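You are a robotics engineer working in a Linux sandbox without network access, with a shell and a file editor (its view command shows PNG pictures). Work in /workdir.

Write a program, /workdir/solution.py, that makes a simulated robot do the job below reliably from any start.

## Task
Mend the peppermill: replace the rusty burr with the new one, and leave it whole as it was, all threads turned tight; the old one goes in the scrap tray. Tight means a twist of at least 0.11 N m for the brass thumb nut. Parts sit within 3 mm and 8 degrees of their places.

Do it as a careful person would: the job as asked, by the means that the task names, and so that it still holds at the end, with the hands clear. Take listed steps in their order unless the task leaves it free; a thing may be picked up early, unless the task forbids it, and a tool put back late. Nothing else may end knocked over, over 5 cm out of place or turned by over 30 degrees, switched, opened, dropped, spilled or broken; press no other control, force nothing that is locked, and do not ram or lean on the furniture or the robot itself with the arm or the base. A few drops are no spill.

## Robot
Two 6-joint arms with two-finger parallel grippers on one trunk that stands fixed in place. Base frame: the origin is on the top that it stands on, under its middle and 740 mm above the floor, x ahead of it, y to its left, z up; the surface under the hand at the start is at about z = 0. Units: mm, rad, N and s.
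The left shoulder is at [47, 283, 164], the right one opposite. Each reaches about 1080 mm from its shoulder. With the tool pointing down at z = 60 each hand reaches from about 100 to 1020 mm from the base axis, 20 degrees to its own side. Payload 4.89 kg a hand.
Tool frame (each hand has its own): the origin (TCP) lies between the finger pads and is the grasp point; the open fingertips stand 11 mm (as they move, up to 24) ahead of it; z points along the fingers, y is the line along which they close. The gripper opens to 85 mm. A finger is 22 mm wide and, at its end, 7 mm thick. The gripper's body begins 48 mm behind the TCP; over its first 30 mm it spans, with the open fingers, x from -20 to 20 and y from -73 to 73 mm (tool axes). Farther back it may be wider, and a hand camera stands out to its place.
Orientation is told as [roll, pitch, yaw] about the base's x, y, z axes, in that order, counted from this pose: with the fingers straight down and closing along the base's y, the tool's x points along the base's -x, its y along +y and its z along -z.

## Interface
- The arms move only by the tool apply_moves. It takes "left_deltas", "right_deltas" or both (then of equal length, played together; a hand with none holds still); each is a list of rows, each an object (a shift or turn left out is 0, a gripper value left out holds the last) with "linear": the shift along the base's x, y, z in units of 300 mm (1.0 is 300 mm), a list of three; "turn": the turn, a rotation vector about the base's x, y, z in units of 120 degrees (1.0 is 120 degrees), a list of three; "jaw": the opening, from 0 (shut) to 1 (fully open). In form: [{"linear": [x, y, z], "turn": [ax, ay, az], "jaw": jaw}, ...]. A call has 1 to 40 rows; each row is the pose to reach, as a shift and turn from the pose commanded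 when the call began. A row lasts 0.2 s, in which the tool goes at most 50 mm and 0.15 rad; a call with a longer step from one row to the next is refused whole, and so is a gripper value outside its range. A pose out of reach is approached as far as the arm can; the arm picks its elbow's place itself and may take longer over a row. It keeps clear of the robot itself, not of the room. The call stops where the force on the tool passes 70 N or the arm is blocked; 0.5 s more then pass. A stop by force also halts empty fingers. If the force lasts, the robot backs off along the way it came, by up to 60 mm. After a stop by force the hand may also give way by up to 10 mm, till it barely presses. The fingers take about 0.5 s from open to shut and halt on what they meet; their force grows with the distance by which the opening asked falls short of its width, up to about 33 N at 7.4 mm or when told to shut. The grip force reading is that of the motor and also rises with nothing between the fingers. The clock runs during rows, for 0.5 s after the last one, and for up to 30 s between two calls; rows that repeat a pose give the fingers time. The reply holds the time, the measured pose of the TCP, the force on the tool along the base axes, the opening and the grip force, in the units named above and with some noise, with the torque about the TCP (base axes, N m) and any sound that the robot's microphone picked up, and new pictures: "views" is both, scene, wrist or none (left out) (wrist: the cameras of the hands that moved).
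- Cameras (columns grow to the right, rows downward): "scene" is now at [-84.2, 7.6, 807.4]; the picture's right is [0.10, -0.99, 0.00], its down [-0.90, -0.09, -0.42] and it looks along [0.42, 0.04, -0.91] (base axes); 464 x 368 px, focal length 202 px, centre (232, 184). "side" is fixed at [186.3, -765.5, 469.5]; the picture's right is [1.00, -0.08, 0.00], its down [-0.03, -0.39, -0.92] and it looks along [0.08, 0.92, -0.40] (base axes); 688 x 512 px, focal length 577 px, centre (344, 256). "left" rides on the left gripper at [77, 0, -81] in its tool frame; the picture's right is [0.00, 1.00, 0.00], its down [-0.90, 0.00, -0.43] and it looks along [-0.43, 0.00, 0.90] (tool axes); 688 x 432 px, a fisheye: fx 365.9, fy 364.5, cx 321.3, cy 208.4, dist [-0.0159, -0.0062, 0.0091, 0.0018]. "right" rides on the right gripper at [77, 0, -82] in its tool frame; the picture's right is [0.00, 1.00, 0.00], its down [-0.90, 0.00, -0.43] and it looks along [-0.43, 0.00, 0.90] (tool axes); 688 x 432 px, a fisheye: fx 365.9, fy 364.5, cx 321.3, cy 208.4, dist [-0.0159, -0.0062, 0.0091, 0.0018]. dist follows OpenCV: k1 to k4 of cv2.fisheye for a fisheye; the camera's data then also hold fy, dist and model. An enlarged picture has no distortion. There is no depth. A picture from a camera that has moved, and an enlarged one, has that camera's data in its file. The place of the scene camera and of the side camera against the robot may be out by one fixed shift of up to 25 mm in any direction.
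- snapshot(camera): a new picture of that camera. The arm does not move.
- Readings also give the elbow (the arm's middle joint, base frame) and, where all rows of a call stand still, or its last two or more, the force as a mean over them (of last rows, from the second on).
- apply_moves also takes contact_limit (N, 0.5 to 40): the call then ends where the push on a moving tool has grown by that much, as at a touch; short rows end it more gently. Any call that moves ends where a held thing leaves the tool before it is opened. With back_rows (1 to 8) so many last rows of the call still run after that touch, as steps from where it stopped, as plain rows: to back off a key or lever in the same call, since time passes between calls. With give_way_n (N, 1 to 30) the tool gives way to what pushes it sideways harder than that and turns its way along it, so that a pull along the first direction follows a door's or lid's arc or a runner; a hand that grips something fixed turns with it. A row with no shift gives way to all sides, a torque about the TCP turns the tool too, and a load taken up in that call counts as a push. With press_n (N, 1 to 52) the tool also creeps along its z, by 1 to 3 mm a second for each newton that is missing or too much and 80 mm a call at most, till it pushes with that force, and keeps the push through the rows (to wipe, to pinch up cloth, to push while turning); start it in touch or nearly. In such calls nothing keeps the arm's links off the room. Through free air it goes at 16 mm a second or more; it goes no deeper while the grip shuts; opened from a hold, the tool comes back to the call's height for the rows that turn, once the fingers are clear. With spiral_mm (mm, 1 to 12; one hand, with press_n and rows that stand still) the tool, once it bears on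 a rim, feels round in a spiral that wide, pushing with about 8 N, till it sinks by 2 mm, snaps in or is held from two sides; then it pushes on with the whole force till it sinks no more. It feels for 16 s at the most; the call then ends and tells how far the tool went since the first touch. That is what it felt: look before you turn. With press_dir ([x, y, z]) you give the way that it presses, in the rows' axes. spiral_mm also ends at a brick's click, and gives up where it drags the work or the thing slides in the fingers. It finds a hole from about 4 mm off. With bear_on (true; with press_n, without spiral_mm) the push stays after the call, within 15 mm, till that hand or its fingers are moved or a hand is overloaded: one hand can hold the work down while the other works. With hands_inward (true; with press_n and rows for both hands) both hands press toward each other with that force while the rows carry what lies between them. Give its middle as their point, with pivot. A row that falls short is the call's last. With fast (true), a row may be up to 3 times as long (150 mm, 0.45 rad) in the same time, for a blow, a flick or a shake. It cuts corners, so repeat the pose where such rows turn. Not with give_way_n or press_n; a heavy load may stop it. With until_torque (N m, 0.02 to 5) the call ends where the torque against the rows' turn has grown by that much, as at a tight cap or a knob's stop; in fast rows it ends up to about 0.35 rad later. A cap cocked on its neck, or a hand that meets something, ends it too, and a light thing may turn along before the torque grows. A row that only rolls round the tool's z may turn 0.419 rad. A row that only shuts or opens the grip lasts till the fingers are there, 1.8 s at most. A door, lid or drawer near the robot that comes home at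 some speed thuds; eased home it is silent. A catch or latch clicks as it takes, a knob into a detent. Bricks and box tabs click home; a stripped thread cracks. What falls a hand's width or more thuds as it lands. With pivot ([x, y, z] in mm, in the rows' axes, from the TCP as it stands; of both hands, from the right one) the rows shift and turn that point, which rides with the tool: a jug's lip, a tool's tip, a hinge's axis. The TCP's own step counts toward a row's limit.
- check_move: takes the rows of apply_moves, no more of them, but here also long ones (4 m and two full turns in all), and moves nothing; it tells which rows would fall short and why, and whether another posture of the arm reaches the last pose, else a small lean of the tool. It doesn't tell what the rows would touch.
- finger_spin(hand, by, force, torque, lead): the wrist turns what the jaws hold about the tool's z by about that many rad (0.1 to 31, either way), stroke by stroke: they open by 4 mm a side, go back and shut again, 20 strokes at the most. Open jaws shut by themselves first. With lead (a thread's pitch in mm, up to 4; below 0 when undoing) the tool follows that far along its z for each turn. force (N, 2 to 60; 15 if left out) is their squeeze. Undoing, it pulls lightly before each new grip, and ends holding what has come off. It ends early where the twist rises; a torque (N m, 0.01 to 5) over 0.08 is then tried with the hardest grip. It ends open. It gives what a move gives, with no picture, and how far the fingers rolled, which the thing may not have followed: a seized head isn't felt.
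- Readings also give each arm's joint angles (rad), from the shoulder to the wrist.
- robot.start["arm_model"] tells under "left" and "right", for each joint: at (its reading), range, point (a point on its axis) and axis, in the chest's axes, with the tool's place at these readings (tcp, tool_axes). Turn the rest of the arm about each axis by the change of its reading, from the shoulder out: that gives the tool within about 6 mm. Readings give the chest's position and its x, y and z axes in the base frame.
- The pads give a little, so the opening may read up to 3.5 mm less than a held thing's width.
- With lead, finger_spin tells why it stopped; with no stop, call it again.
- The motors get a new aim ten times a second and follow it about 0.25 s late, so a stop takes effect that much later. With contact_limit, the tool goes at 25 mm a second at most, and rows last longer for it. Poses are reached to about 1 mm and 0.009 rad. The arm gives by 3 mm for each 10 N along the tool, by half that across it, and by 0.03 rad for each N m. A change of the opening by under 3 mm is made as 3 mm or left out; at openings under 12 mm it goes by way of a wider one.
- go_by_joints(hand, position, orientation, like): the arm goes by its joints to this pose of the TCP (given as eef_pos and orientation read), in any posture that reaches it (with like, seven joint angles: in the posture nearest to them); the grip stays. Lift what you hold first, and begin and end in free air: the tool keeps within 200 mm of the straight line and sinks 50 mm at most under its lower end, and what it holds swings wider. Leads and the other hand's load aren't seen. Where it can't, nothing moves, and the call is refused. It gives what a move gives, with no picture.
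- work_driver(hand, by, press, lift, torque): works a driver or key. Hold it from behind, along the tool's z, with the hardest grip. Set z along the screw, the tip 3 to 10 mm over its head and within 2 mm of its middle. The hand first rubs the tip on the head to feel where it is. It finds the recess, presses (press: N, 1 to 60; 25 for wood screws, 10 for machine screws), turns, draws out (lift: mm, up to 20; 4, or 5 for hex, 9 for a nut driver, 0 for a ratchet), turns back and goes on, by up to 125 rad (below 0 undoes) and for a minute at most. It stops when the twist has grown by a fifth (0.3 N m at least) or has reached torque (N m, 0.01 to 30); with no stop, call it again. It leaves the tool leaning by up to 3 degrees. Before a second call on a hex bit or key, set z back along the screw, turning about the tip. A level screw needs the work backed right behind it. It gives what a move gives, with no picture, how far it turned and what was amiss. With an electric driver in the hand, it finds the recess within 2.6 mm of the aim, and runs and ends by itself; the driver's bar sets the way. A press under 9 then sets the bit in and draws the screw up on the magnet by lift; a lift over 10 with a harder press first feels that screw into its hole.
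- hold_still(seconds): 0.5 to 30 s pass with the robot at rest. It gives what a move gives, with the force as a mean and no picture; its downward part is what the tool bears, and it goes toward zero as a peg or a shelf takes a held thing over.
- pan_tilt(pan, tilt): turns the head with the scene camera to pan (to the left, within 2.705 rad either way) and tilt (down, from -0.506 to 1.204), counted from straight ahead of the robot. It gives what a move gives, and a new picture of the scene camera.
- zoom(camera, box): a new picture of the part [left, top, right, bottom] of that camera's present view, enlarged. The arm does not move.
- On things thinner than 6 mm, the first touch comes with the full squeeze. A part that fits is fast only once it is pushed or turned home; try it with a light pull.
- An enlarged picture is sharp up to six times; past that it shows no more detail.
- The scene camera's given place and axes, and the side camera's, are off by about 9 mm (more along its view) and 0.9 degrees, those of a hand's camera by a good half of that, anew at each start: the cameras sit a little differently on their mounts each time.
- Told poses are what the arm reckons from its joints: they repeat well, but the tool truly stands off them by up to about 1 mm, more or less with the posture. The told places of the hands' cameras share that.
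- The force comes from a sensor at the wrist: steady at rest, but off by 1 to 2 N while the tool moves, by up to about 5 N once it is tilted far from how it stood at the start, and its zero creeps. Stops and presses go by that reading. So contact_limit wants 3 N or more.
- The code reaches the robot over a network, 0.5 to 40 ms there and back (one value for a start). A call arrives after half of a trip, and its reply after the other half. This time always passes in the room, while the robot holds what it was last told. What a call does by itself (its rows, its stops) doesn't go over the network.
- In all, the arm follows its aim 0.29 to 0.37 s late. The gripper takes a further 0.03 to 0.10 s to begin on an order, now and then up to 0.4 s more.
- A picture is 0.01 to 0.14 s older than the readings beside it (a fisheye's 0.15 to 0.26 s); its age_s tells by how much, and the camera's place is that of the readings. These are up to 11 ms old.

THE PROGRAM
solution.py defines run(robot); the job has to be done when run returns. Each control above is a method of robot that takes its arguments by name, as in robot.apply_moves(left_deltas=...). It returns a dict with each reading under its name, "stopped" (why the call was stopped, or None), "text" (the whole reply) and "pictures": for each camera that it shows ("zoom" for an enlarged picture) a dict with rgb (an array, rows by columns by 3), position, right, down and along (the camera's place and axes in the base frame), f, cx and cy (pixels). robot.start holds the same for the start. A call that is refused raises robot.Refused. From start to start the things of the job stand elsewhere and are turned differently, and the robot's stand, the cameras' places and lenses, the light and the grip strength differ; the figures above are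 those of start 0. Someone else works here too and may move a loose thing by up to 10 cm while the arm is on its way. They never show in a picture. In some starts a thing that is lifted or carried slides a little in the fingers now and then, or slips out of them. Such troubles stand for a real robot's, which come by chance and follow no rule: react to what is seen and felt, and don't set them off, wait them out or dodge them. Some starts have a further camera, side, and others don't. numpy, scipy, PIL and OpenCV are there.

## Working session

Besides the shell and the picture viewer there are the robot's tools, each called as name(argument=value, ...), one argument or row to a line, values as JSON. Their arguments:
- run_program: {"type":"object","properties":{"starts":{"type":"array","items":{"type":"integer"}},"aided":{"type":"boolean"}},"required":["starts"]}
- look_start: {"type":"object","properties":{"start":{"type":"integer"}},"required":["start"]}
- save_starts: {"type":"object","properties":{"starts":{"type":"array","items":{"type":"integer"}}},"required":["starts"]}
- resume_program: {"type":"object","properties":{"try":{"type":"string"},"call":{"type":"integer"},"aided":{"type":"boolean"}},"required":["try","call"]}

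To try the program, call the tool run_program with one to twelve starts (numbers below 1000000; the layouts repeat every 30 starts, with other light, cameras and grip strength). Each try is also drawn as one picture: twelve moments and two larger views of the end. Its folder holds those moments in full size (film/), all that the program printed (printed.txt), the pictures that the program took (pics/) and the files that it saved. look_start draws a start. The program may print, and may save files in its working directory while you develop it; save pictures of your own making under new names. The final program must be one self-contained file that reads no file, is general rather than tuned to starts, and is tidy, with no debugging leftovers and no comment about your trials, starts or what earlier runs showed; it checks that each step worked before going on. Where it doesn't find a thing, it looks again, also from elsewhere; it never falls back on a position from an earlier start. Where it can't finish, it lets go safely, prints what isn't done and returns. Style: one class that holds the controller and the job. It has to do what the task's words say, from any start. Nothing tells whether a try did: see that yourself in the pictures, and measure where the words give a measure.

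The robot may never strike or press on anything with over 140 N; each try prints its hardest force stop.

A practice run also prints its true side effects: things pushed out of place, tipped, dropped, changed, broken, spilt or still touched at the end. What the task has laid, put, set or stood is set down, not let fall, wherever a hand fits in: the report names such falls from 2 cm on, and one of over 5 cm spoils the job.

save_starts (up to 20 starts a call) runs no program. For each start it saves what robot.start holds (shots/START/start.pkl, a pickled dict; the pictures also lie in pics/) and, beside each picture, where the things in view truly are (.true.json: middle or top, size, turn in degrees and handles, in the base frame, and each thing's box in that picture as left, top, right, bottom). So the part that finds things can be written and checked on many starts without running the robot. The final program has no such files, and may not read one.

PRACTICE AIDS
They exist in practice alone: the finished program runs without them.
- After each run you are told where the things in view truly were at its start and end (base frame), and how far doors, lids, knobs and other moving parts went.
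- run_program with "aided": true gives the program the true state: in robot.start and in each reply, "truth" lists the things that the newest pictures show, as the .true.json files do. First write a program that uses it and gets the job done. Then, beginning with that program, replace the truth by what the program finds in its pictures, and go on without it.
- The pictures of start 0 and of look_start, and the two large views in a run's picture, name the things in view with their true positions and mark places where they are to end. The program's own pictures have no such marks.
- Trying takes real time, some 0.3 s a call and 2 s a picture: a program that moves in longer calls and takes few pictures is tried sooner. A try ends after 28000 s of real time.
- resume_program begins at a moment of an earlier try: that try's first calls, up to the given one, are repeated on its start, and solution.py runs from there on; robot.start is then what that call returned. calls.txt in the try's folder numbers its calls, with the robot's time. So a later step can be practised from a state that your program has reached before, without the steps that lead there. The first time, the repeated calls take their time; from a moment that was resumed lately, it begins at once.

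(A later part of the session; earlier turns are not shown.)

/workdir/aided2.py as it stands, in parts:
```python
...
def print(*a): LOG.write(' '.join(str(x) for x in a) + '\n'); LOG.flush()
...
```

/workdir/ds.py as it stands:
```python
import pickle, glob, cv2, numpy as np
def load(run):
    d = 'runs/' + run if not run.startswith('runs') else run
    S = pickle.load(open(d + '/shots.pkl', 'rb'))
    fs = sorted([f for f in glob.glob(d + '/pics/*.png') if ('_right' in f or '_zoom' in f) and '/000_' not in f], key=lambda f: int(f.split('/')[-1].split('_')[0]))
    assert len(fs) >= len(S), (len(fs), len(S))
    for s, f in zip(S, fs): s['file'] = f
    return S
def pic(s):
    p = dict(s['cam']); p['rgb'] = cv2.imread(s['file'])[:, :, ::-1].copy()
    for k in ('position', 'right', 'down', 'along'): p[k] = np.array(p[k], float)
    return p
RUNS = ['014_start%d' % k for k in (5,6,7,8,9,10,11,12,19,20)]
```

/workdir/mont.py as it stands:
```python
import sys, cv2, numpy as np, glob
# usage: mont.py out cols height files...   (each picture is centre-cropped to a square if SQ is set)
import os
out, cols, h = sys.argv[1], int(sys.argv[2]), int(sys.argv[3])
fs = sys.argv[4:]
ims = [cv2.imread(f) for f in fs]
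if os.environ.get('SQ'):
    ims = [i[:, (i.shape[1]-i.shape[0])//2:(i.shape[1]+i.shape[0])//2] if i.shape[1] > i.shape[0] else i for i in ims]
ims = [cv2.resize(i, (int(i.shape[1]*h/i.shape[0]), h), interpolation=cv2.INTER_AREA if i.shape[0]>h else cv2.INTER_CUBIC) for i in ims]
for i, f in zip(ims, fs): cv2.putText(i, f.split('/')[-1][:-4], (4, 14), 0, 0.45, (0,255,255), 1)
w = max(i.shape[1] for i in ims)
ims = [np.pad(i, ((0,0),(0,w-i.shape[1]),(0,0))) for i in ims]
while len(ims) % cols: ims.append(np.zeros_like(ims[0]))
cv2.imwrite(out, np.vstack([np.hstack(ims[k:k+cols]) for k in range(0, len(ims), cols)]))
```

View /workdir/v/a.png

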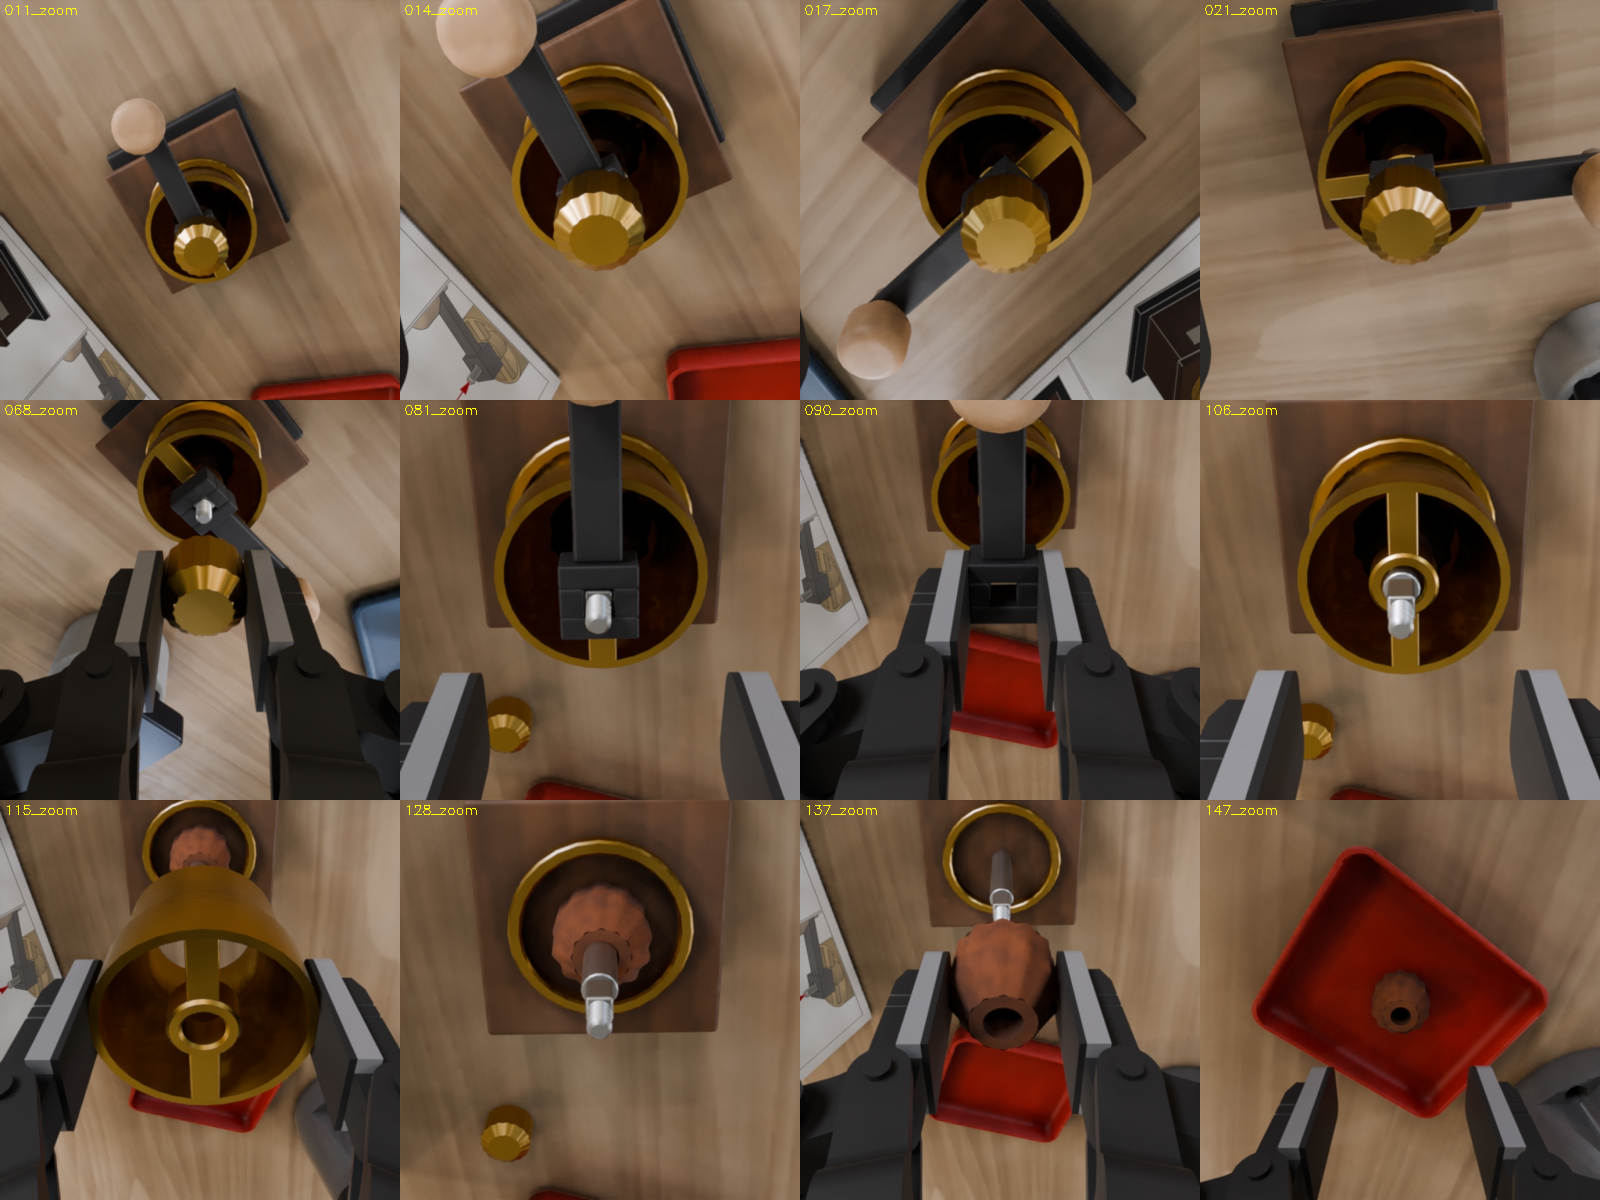

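View /workdir/v/b.png

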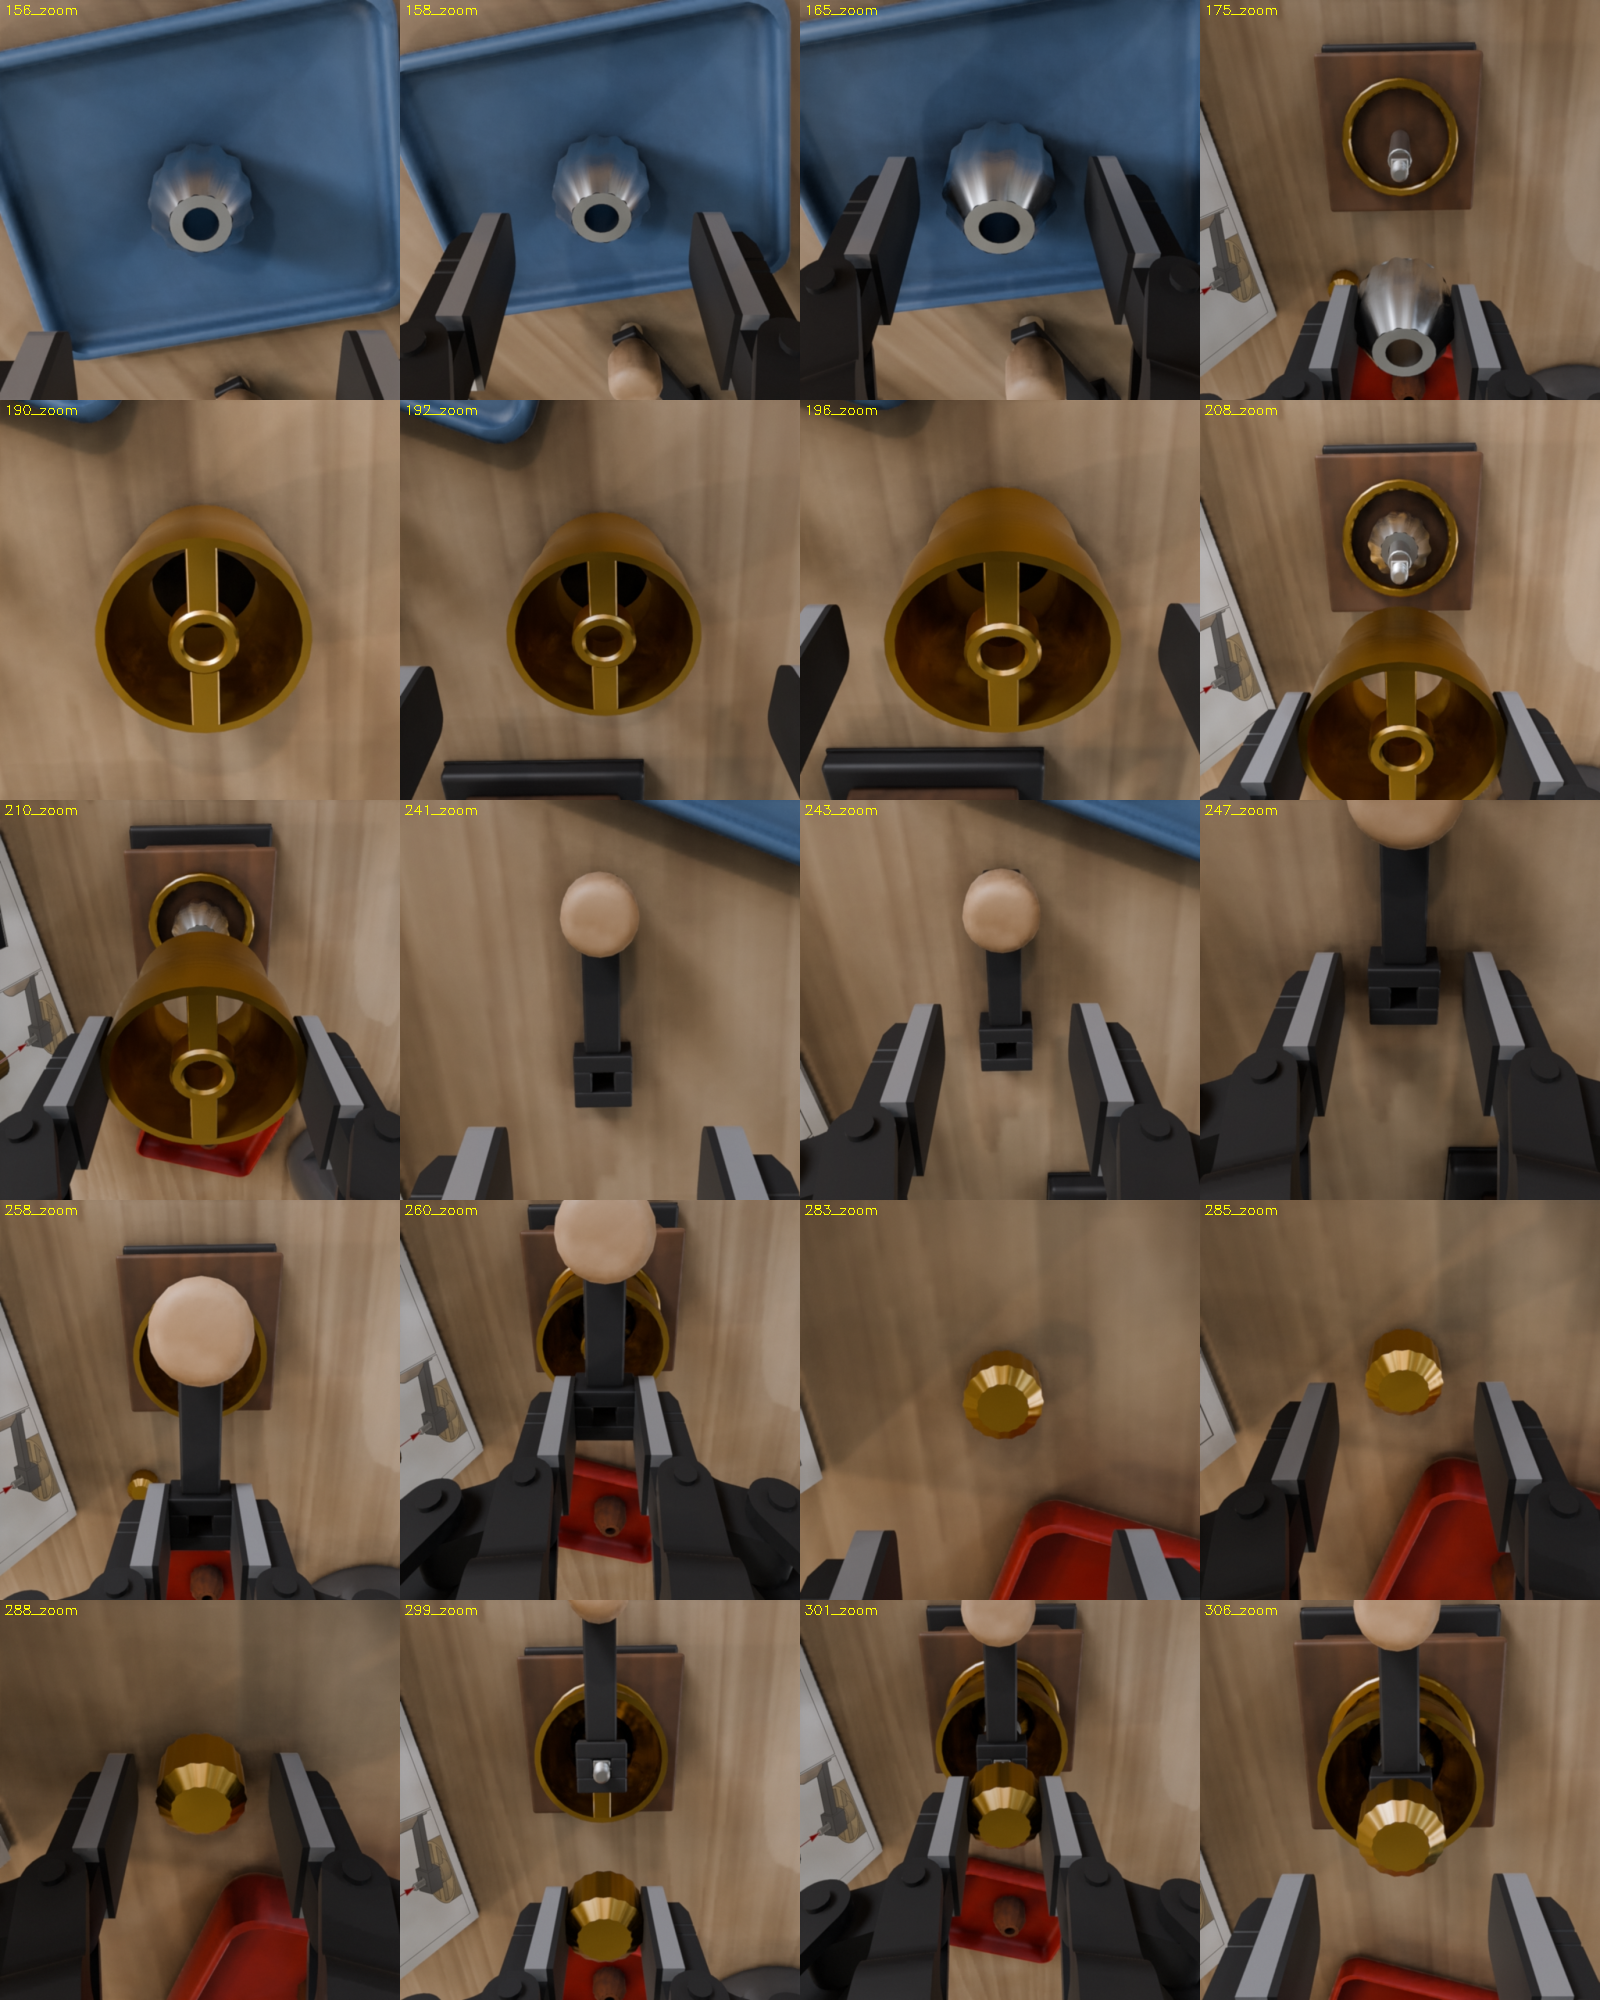

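View /workdir/v/c.png

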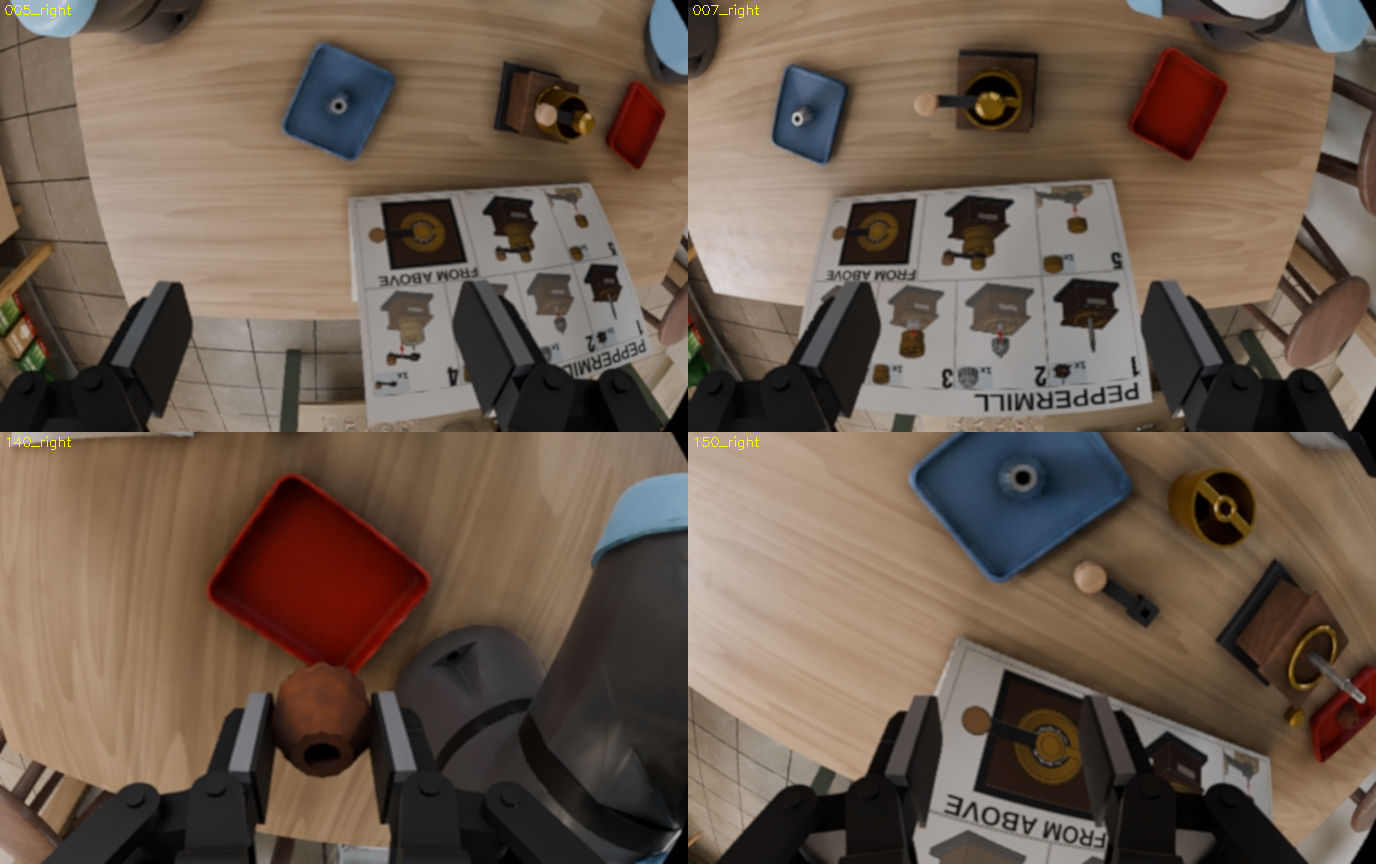

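```bash
cd /workdir; python3 mont.py v/a.png 5 200 $(for k in $(seq 0 29); do echo shots/$k/pics/*right.png; done); python3 - <<'E'
import ds,os
fs=[]
for r in ds.RUNS:
    S=ds.load(r); fs+=[S[0]['file'],S[1]['file']]
os.system('python3 mont.py v/b.png 4 260 '+' '.join(fs))
E
```

```text
(no output)
```

View /workdir/v/a.png

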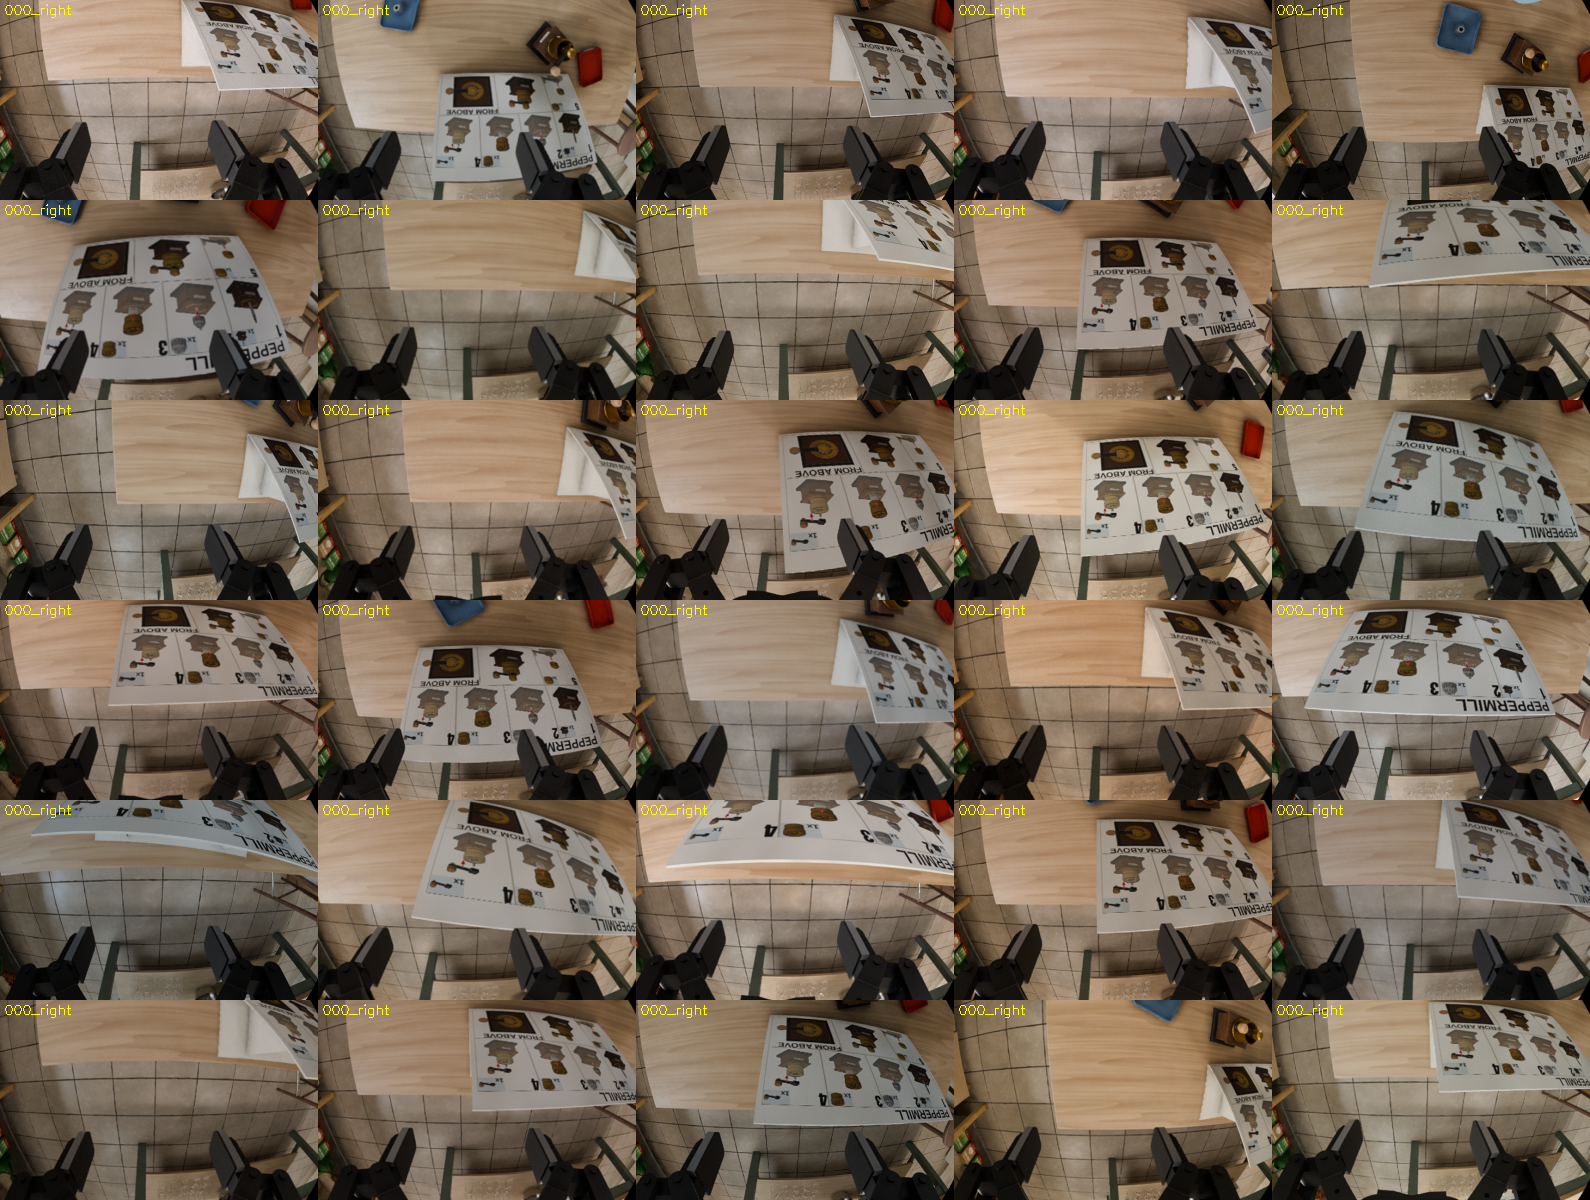

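View /workdir/v/b.png

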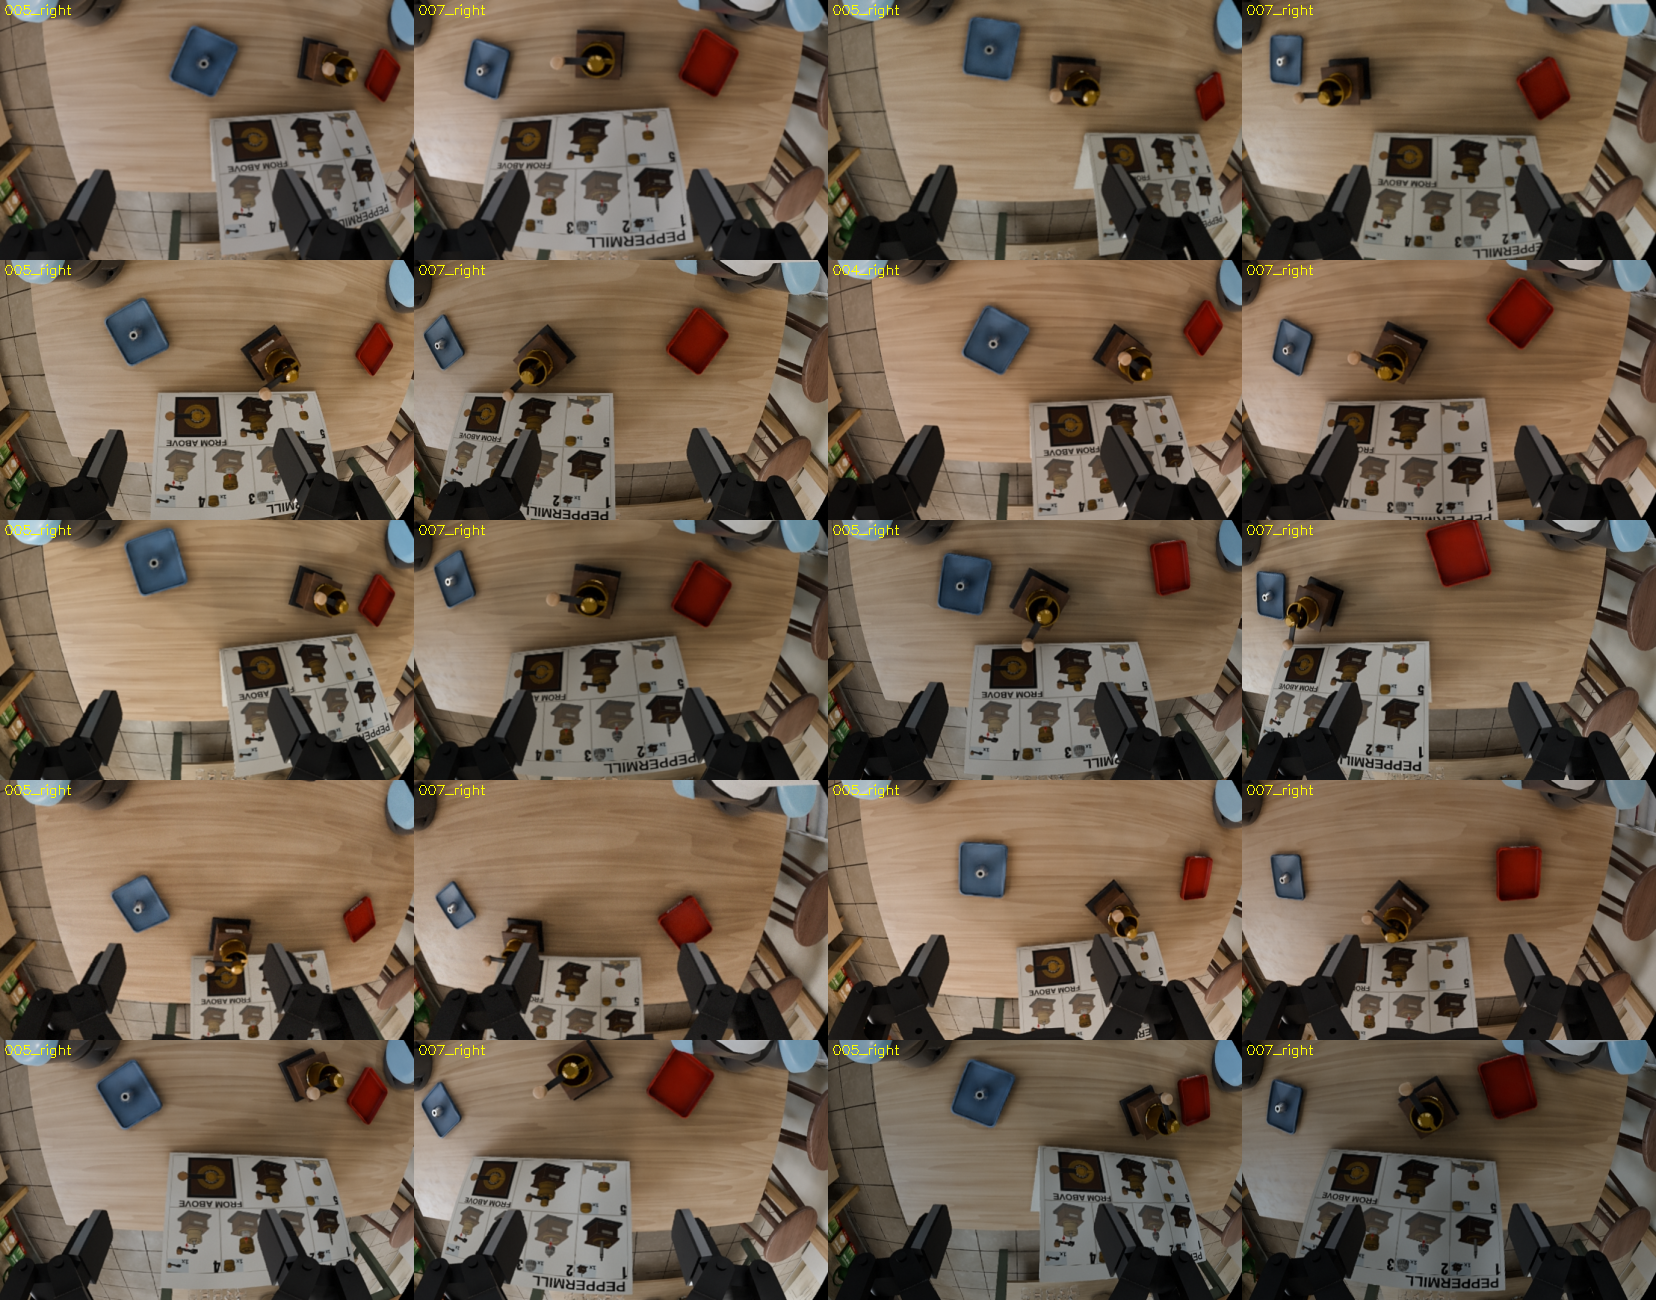

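```bash
cd /workdir; python3 - <<'E'
import ds,os
S=ds.load('014_start8')
g=lambda t,k=0:[s['file'] for s in S if s['tag']==t][k]
os.system('python3 mont.py v/a.png 3 620 '+' '.join([g('mill cal',1),g('mill take rusty burr'),g('mill fit new burr'),g('pregrip mill crank'),g('pregrip brass thumb nut'),g('held brass hopper')]))
E
```

```text
(no output)
```

View /workdir/v/a.png

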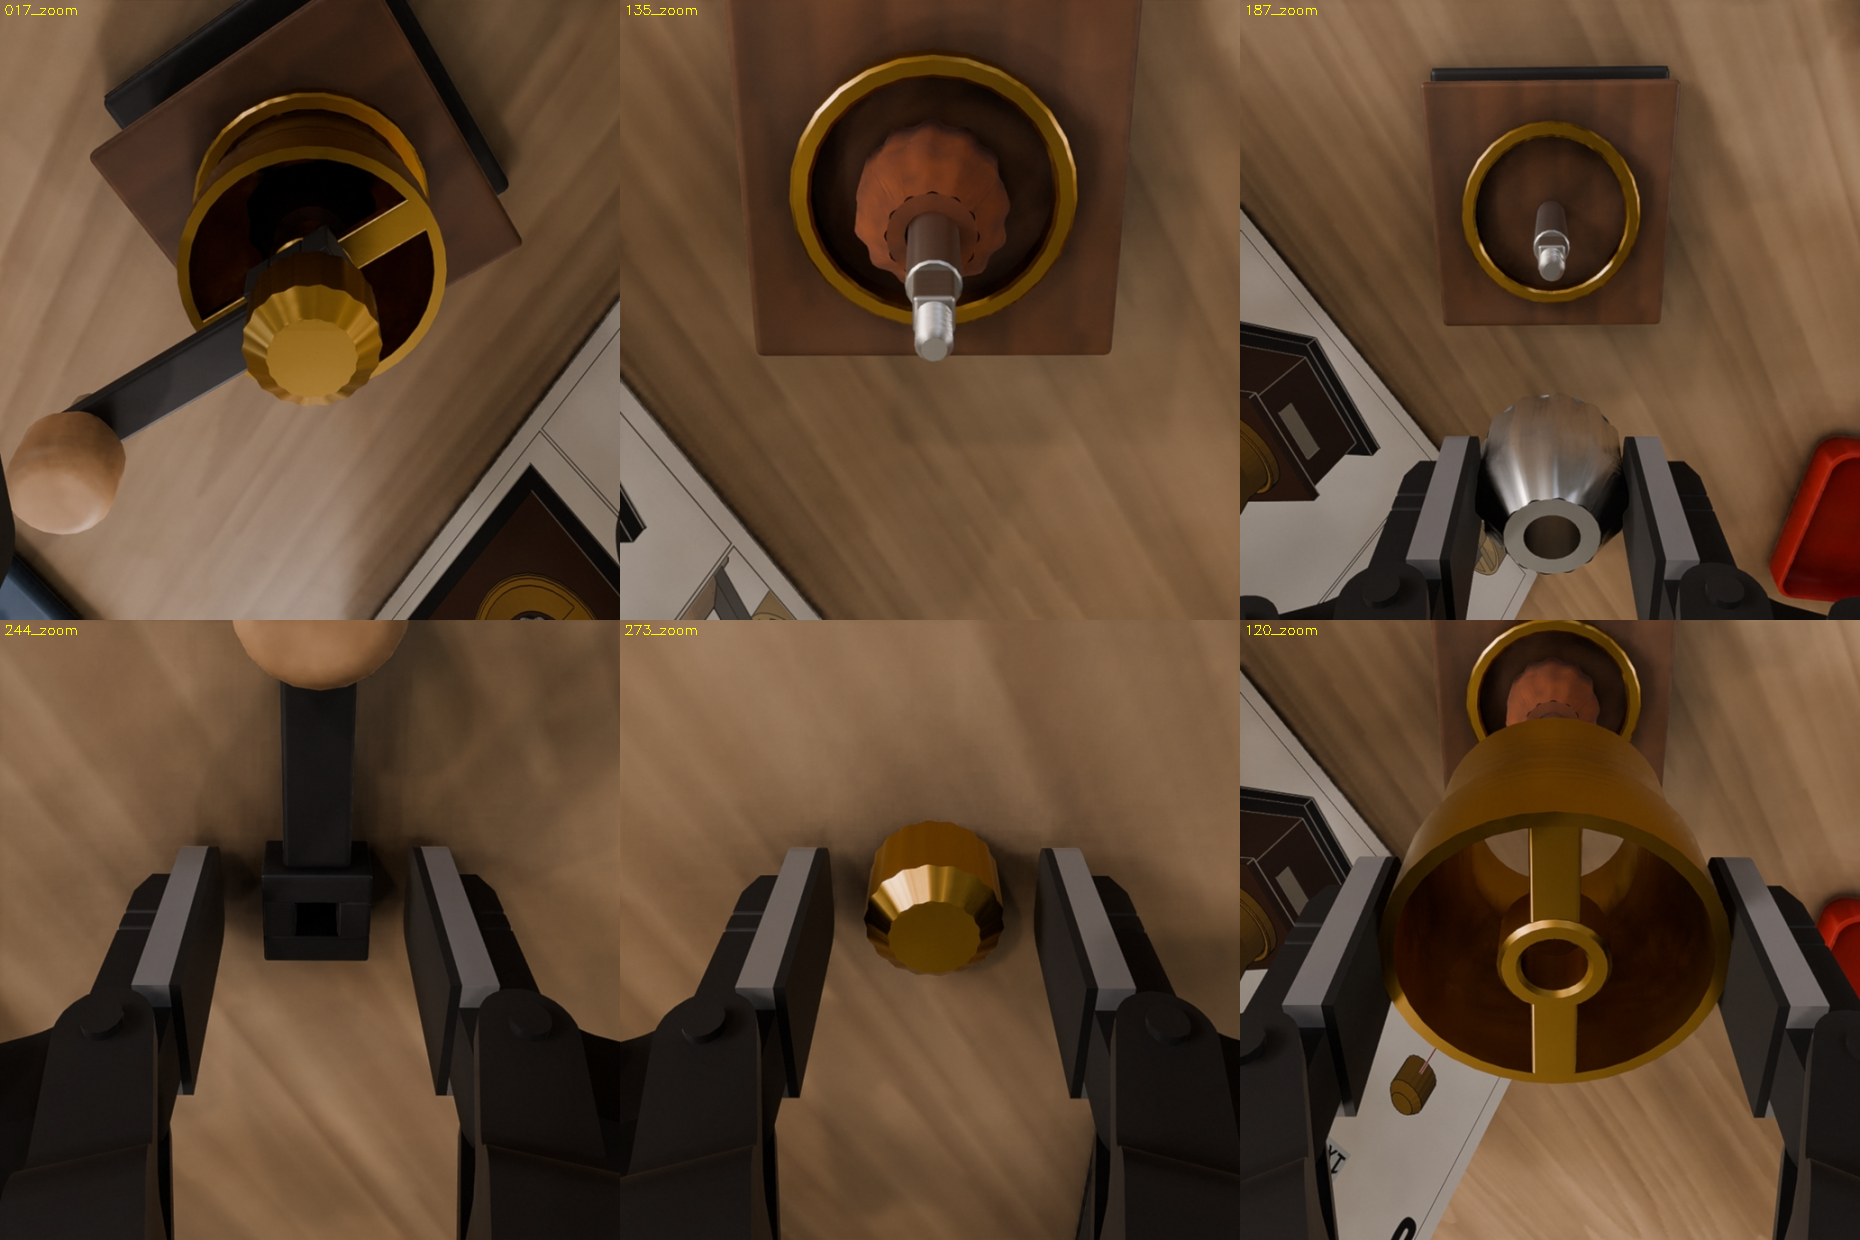

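```bash
cd /workdir; cat > fit.py <<'E'
import numpy as np, cv2
from scipy.spatial.transform import Rotation as Rot
def camera(pic, fix=np.zeros(6)):
    A = np.array([pic['right'], pic['down'], pic['along']], float).T
    return np.asarray(pic['position'], float) + A @ fix[:3], A @ Rot.from_rotvec(fix[3:]).as_matrix()
def project(pic, X, fix=np.zeros(6)):
    eye, A = camera(pic, fix)
    x, y, z = np.moveaxis((X - eye) @ A, -1, 0)
    if pic.get('model') == 'fisheye':
        r = np.hypot(x, y) + 1e-9; th = np.arctan2(r, z); k = pic['dist']; t2 = th * th
        s = th * (1 + t2 * (k[0] + t2 * (k[1] + t2 * (k[2] + t2 * k[3])))) / r
    else: s = 1 / np.maximum(z, 1)
    return np.stack([pic['cx'] + pic['f'] * s * x, pic['cy'] + pic.get('fy', pic['f']) * s * y], -1)
def frame(pose): return Rot.from_euler('ZYX', pose[..., 3:]).as_matrix()
def place(P, pose): return P @ frame(pose).T + pose[:3]
def sample(img, uv):
    uv = np.asarray(uv, np.float32); sh = uv.shape[:-1]; flat = uv.reshape(-1, 2); n = len(flat)
    flat = np.resize(flat, (-(-n // 1024), 1024, 2))
    return cv2.remap(img, flat, None, cv2.INTER_LINEAR, borderMode=cv2.BORDER_REPLICATE).reshape(-1, *img.shape[2:])[:n].reshape(*sh, *img.shape[2:])
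def circle(r, z, n, x=0.):
    a = (np.arange(n) + .5) * 2 * np.pi / n; c, s = np.cos(a), np.sin(a)
    return np.c_[x + r * c, r * s, 0 * a + z, -s, c, 0 * a]
def line(p, q, n):
    p, q = np.array(p, float), np.array(q, float); s = ((np.arange(n) + .5) / n)[:, None]
    return np.c_[p + (q - p) * s, np.tile((q - p) / np.linalg.norm(q - p), (n, 1))]
def rect(x0, x1, y0, y1, z, n):
    c = [(x0, y0, z), (x1, y0, z), (x1, y1, z), (x0, y1, z)]
    return np.vstack([line(c[k], c[(k + 1) % 4], n) for k in range(4)])
def hidden(P, eye, solids):
    out = np.zeros(len(P), bool); d = eye - P; d = d / np.maximum(d[:, 2:], 1e-3)
    for kind, z0, z1, *s in solids:
        for t in np.linspace(0, 1, 9):
            z = z0 + (z1 - z0) * t; up = z - P[:, 2]; x, y = (P[:, :2] + d[:, :2] * up[:, None]).T
            if kind == 'round': inside = np.hypot(x - s[2], y) < s[0] + (s[1] - s[0]) * t - .2
            else: inside = (x > s[0] + .2) & (x < s[1] - .2) & (abs(y) < s[2] - .2)
            out |= inside & (up > .6)
    return out
def prep(pic):
    if 'log' not in pic: pic['log'] = cv2.GaussianBlur(np.log(pic['rgb'].astype(np.float32) + 14), (0, 0), 1.0)
    return pic['log']
def normals(pic, X, T, fix):
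    uv = project(pic, X, fix); t = project(pic, X + .1 * T, fix) - uv; t /= np.linalg.norm(t, axis=-1, keepdims=True) + 1e-9
    return uv, np.stack([t[..., 1], -t[..., 0]], -1)
def inside(pic, uv, m=3):
    h, w = pic['rgb'].shape[:2]
    return (uv[..., 0] > m) & (uv[..., 0] < w - 1 - m) & (uv[..., 1] > m) & (uv[..., 1] < h - 1 - m)
def match(pic, uv, n, reach):
    s = np.arange(-np.ceil(reach) - 1.5, np.ceil(reach) + 2, 1.0); t = np.c_[-n[:, 1], n[:, 0]]
    prof = sum(sample(prep(pic), uv[:, None] + s[None, :, None] * n[:, None] + k * t[:, None]) for k in (-1.5, 0, 1.5)) / 3
    g = np.linalg.norm(np.diff(prof, axis=1), axis=2); s = s[1:-1] ; c = (s[1:] + s[:-1]) / 2
    a, b, d = g[:, :-2], g[:, 1:-1], g[:, 2:]
    k = np.argmax(np.where((b >= a) & (b >= d), np.sqrt(b), 0) * np.exp(-(c / reach) ** 2), axis=1); i = np.arange(len(uv))
    a, b, d = a[i, k], b[i, k], d[i, k]
    return c[k] + np.clip(.5 * (a - d) / np.minimum(a - 2 * b + d, -1e-6), -.5, .5), np.where((b >= a) & (b >= d), b, 0)
def orient(pic, blur):
    key = ('ori', blur)
    if key not in pic:
        L = prep(pic); gx, gy = (cv2.Sobel(L, cv2.CV_32F, *o, ksize=3) / 8 for o in ((1, 0), (0, 1)))
        xx, yy, xy = (gx * gx).sum(2), (gy * gy).sum(2), (gx * gy).sum(2)
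        o = np.dstack([xx - yy, 2 * xy]) / (xx + yy + .04 ** 2)[..., None]
        pic[key] = cv2.GaussianBlur(o, (0, 0), blur)
    return pic[key]
def score(pic, E, poses, fix, blur):
    R = frame(poses); X = np.einsum('kij,nj->kni', R, E[:, :3]) + poses[:, None, :3]; T = np.einsum('kij,nj->kni', R, E[:, 3:])
    uv, n = normals(pic, X, T, fix); o = sample(orient(pic, blur), uv)
    return ((o[..., 0] * (n[..., 0] ** 2 - n[..., 1] ** 2) + o[..., 1] * 2 * n[..., 0] * n[..., 1]) * inside(pic, uv)).mean(1)
def draw(pic, items, fix=np.zeros(6), scale=1):
    im = cv2.resize(pic['rgb'][:, :, ::-1], None, fx=scale, fy=scale, interpolation=cv2.INTER_CUBIC)
    im = (255 * (im / 255.) ** .7).astype(np.uint8)
    for E, pose, col in items:
        for u, v in project(pic, place(E[:, :3], pose), fix): cv2.circle(im, (int((u + .5) * scale * 16 - 8), int((v + .5) * scale * 16 - 8)), 14, col, -1, cv2.LINE_AA, 4)
    return im
E
cat > t1.py <<'E'
import ds, numpy as np, cv2
from fit import *
# rectified views at given heights, using only told camera, to read off dimensions
S = ds.load('014_start8')
g=lambda t,k=0:[s for s in S if s['tag']==t][k]
def rectify(s, c, yaw, z, half, fix=np.zeros(6), n=600):
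    p = ds.pic(s); a = np.linspace(-half, half, n); x, y = np.meshgrid(a, -a)
    X = place(np.stack([x, y, 0*x+z], -1), np.array([c[0], c[1], 0, yaw, 0, 0]))
    im = sample(p['rgb'], project(p, X, fix))[:, :, ::-1].copy()
    return (255*(im/255.)**.7).astype(np.uint8)
for s in S:
    if s['kind']=='zoom' and s['tag'].startswith('mill'): print(s['tag'], s['truth']['peppermill body']['centre'], s['truth']['peppermill body']['yaw'])
s=g('mill fit new burr'); b=s['truth']['peppermill body']
ims=[rectify(s,b['centre'],np.radians(b['yaw']),65,60), rectify(g('mill take brass hopper'),b['centre'],np.radians(b['yaw']),113,30), rectify(g('mill take mill crank'),b['centre'],np.radians(b['yaw']),127,30)]
for im,h in zip(ims,(60,30,30)):
    for k in range(-h,h+1,10 if h>30 else 5):
        u=int((k+h)/(2*h)*599); cv2.line(im,(u,0),(u,12),(0,255,0)); cv2.line(im,(0,u),(12,u),(0,255,0))
cv2.imwrite('v/a.png',np.hstack(ims))
E
python3 t1.py
```

```text
mill high [296.0, 33.0, 69.0] -118.0
mill cal [296.0, 33.0, 69.0] -118.0
mill cal [296.0, 33.0, 69.0] -118.0
mill cal [296.0, 33.0, 69.0] -118.0
mill take mill crank [296.0, 33.0, 69.0] -118.0
mill take brass hopper [296.0, 33.0, 69.0] -118.0
mill take rusty burr [296.0, 33.0, 69.0] -118.0
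mill fit new burr [296.0, 33.0, 69.0] -118.0
mill fit brass hopper [296.0, 33.0, 69.0] -118.0
mill fit mill crank [296.0, 33.0, 69.0] -118.0
mill fit brass thumb nut [296.0, 33.0, 69.0] -118.0
```

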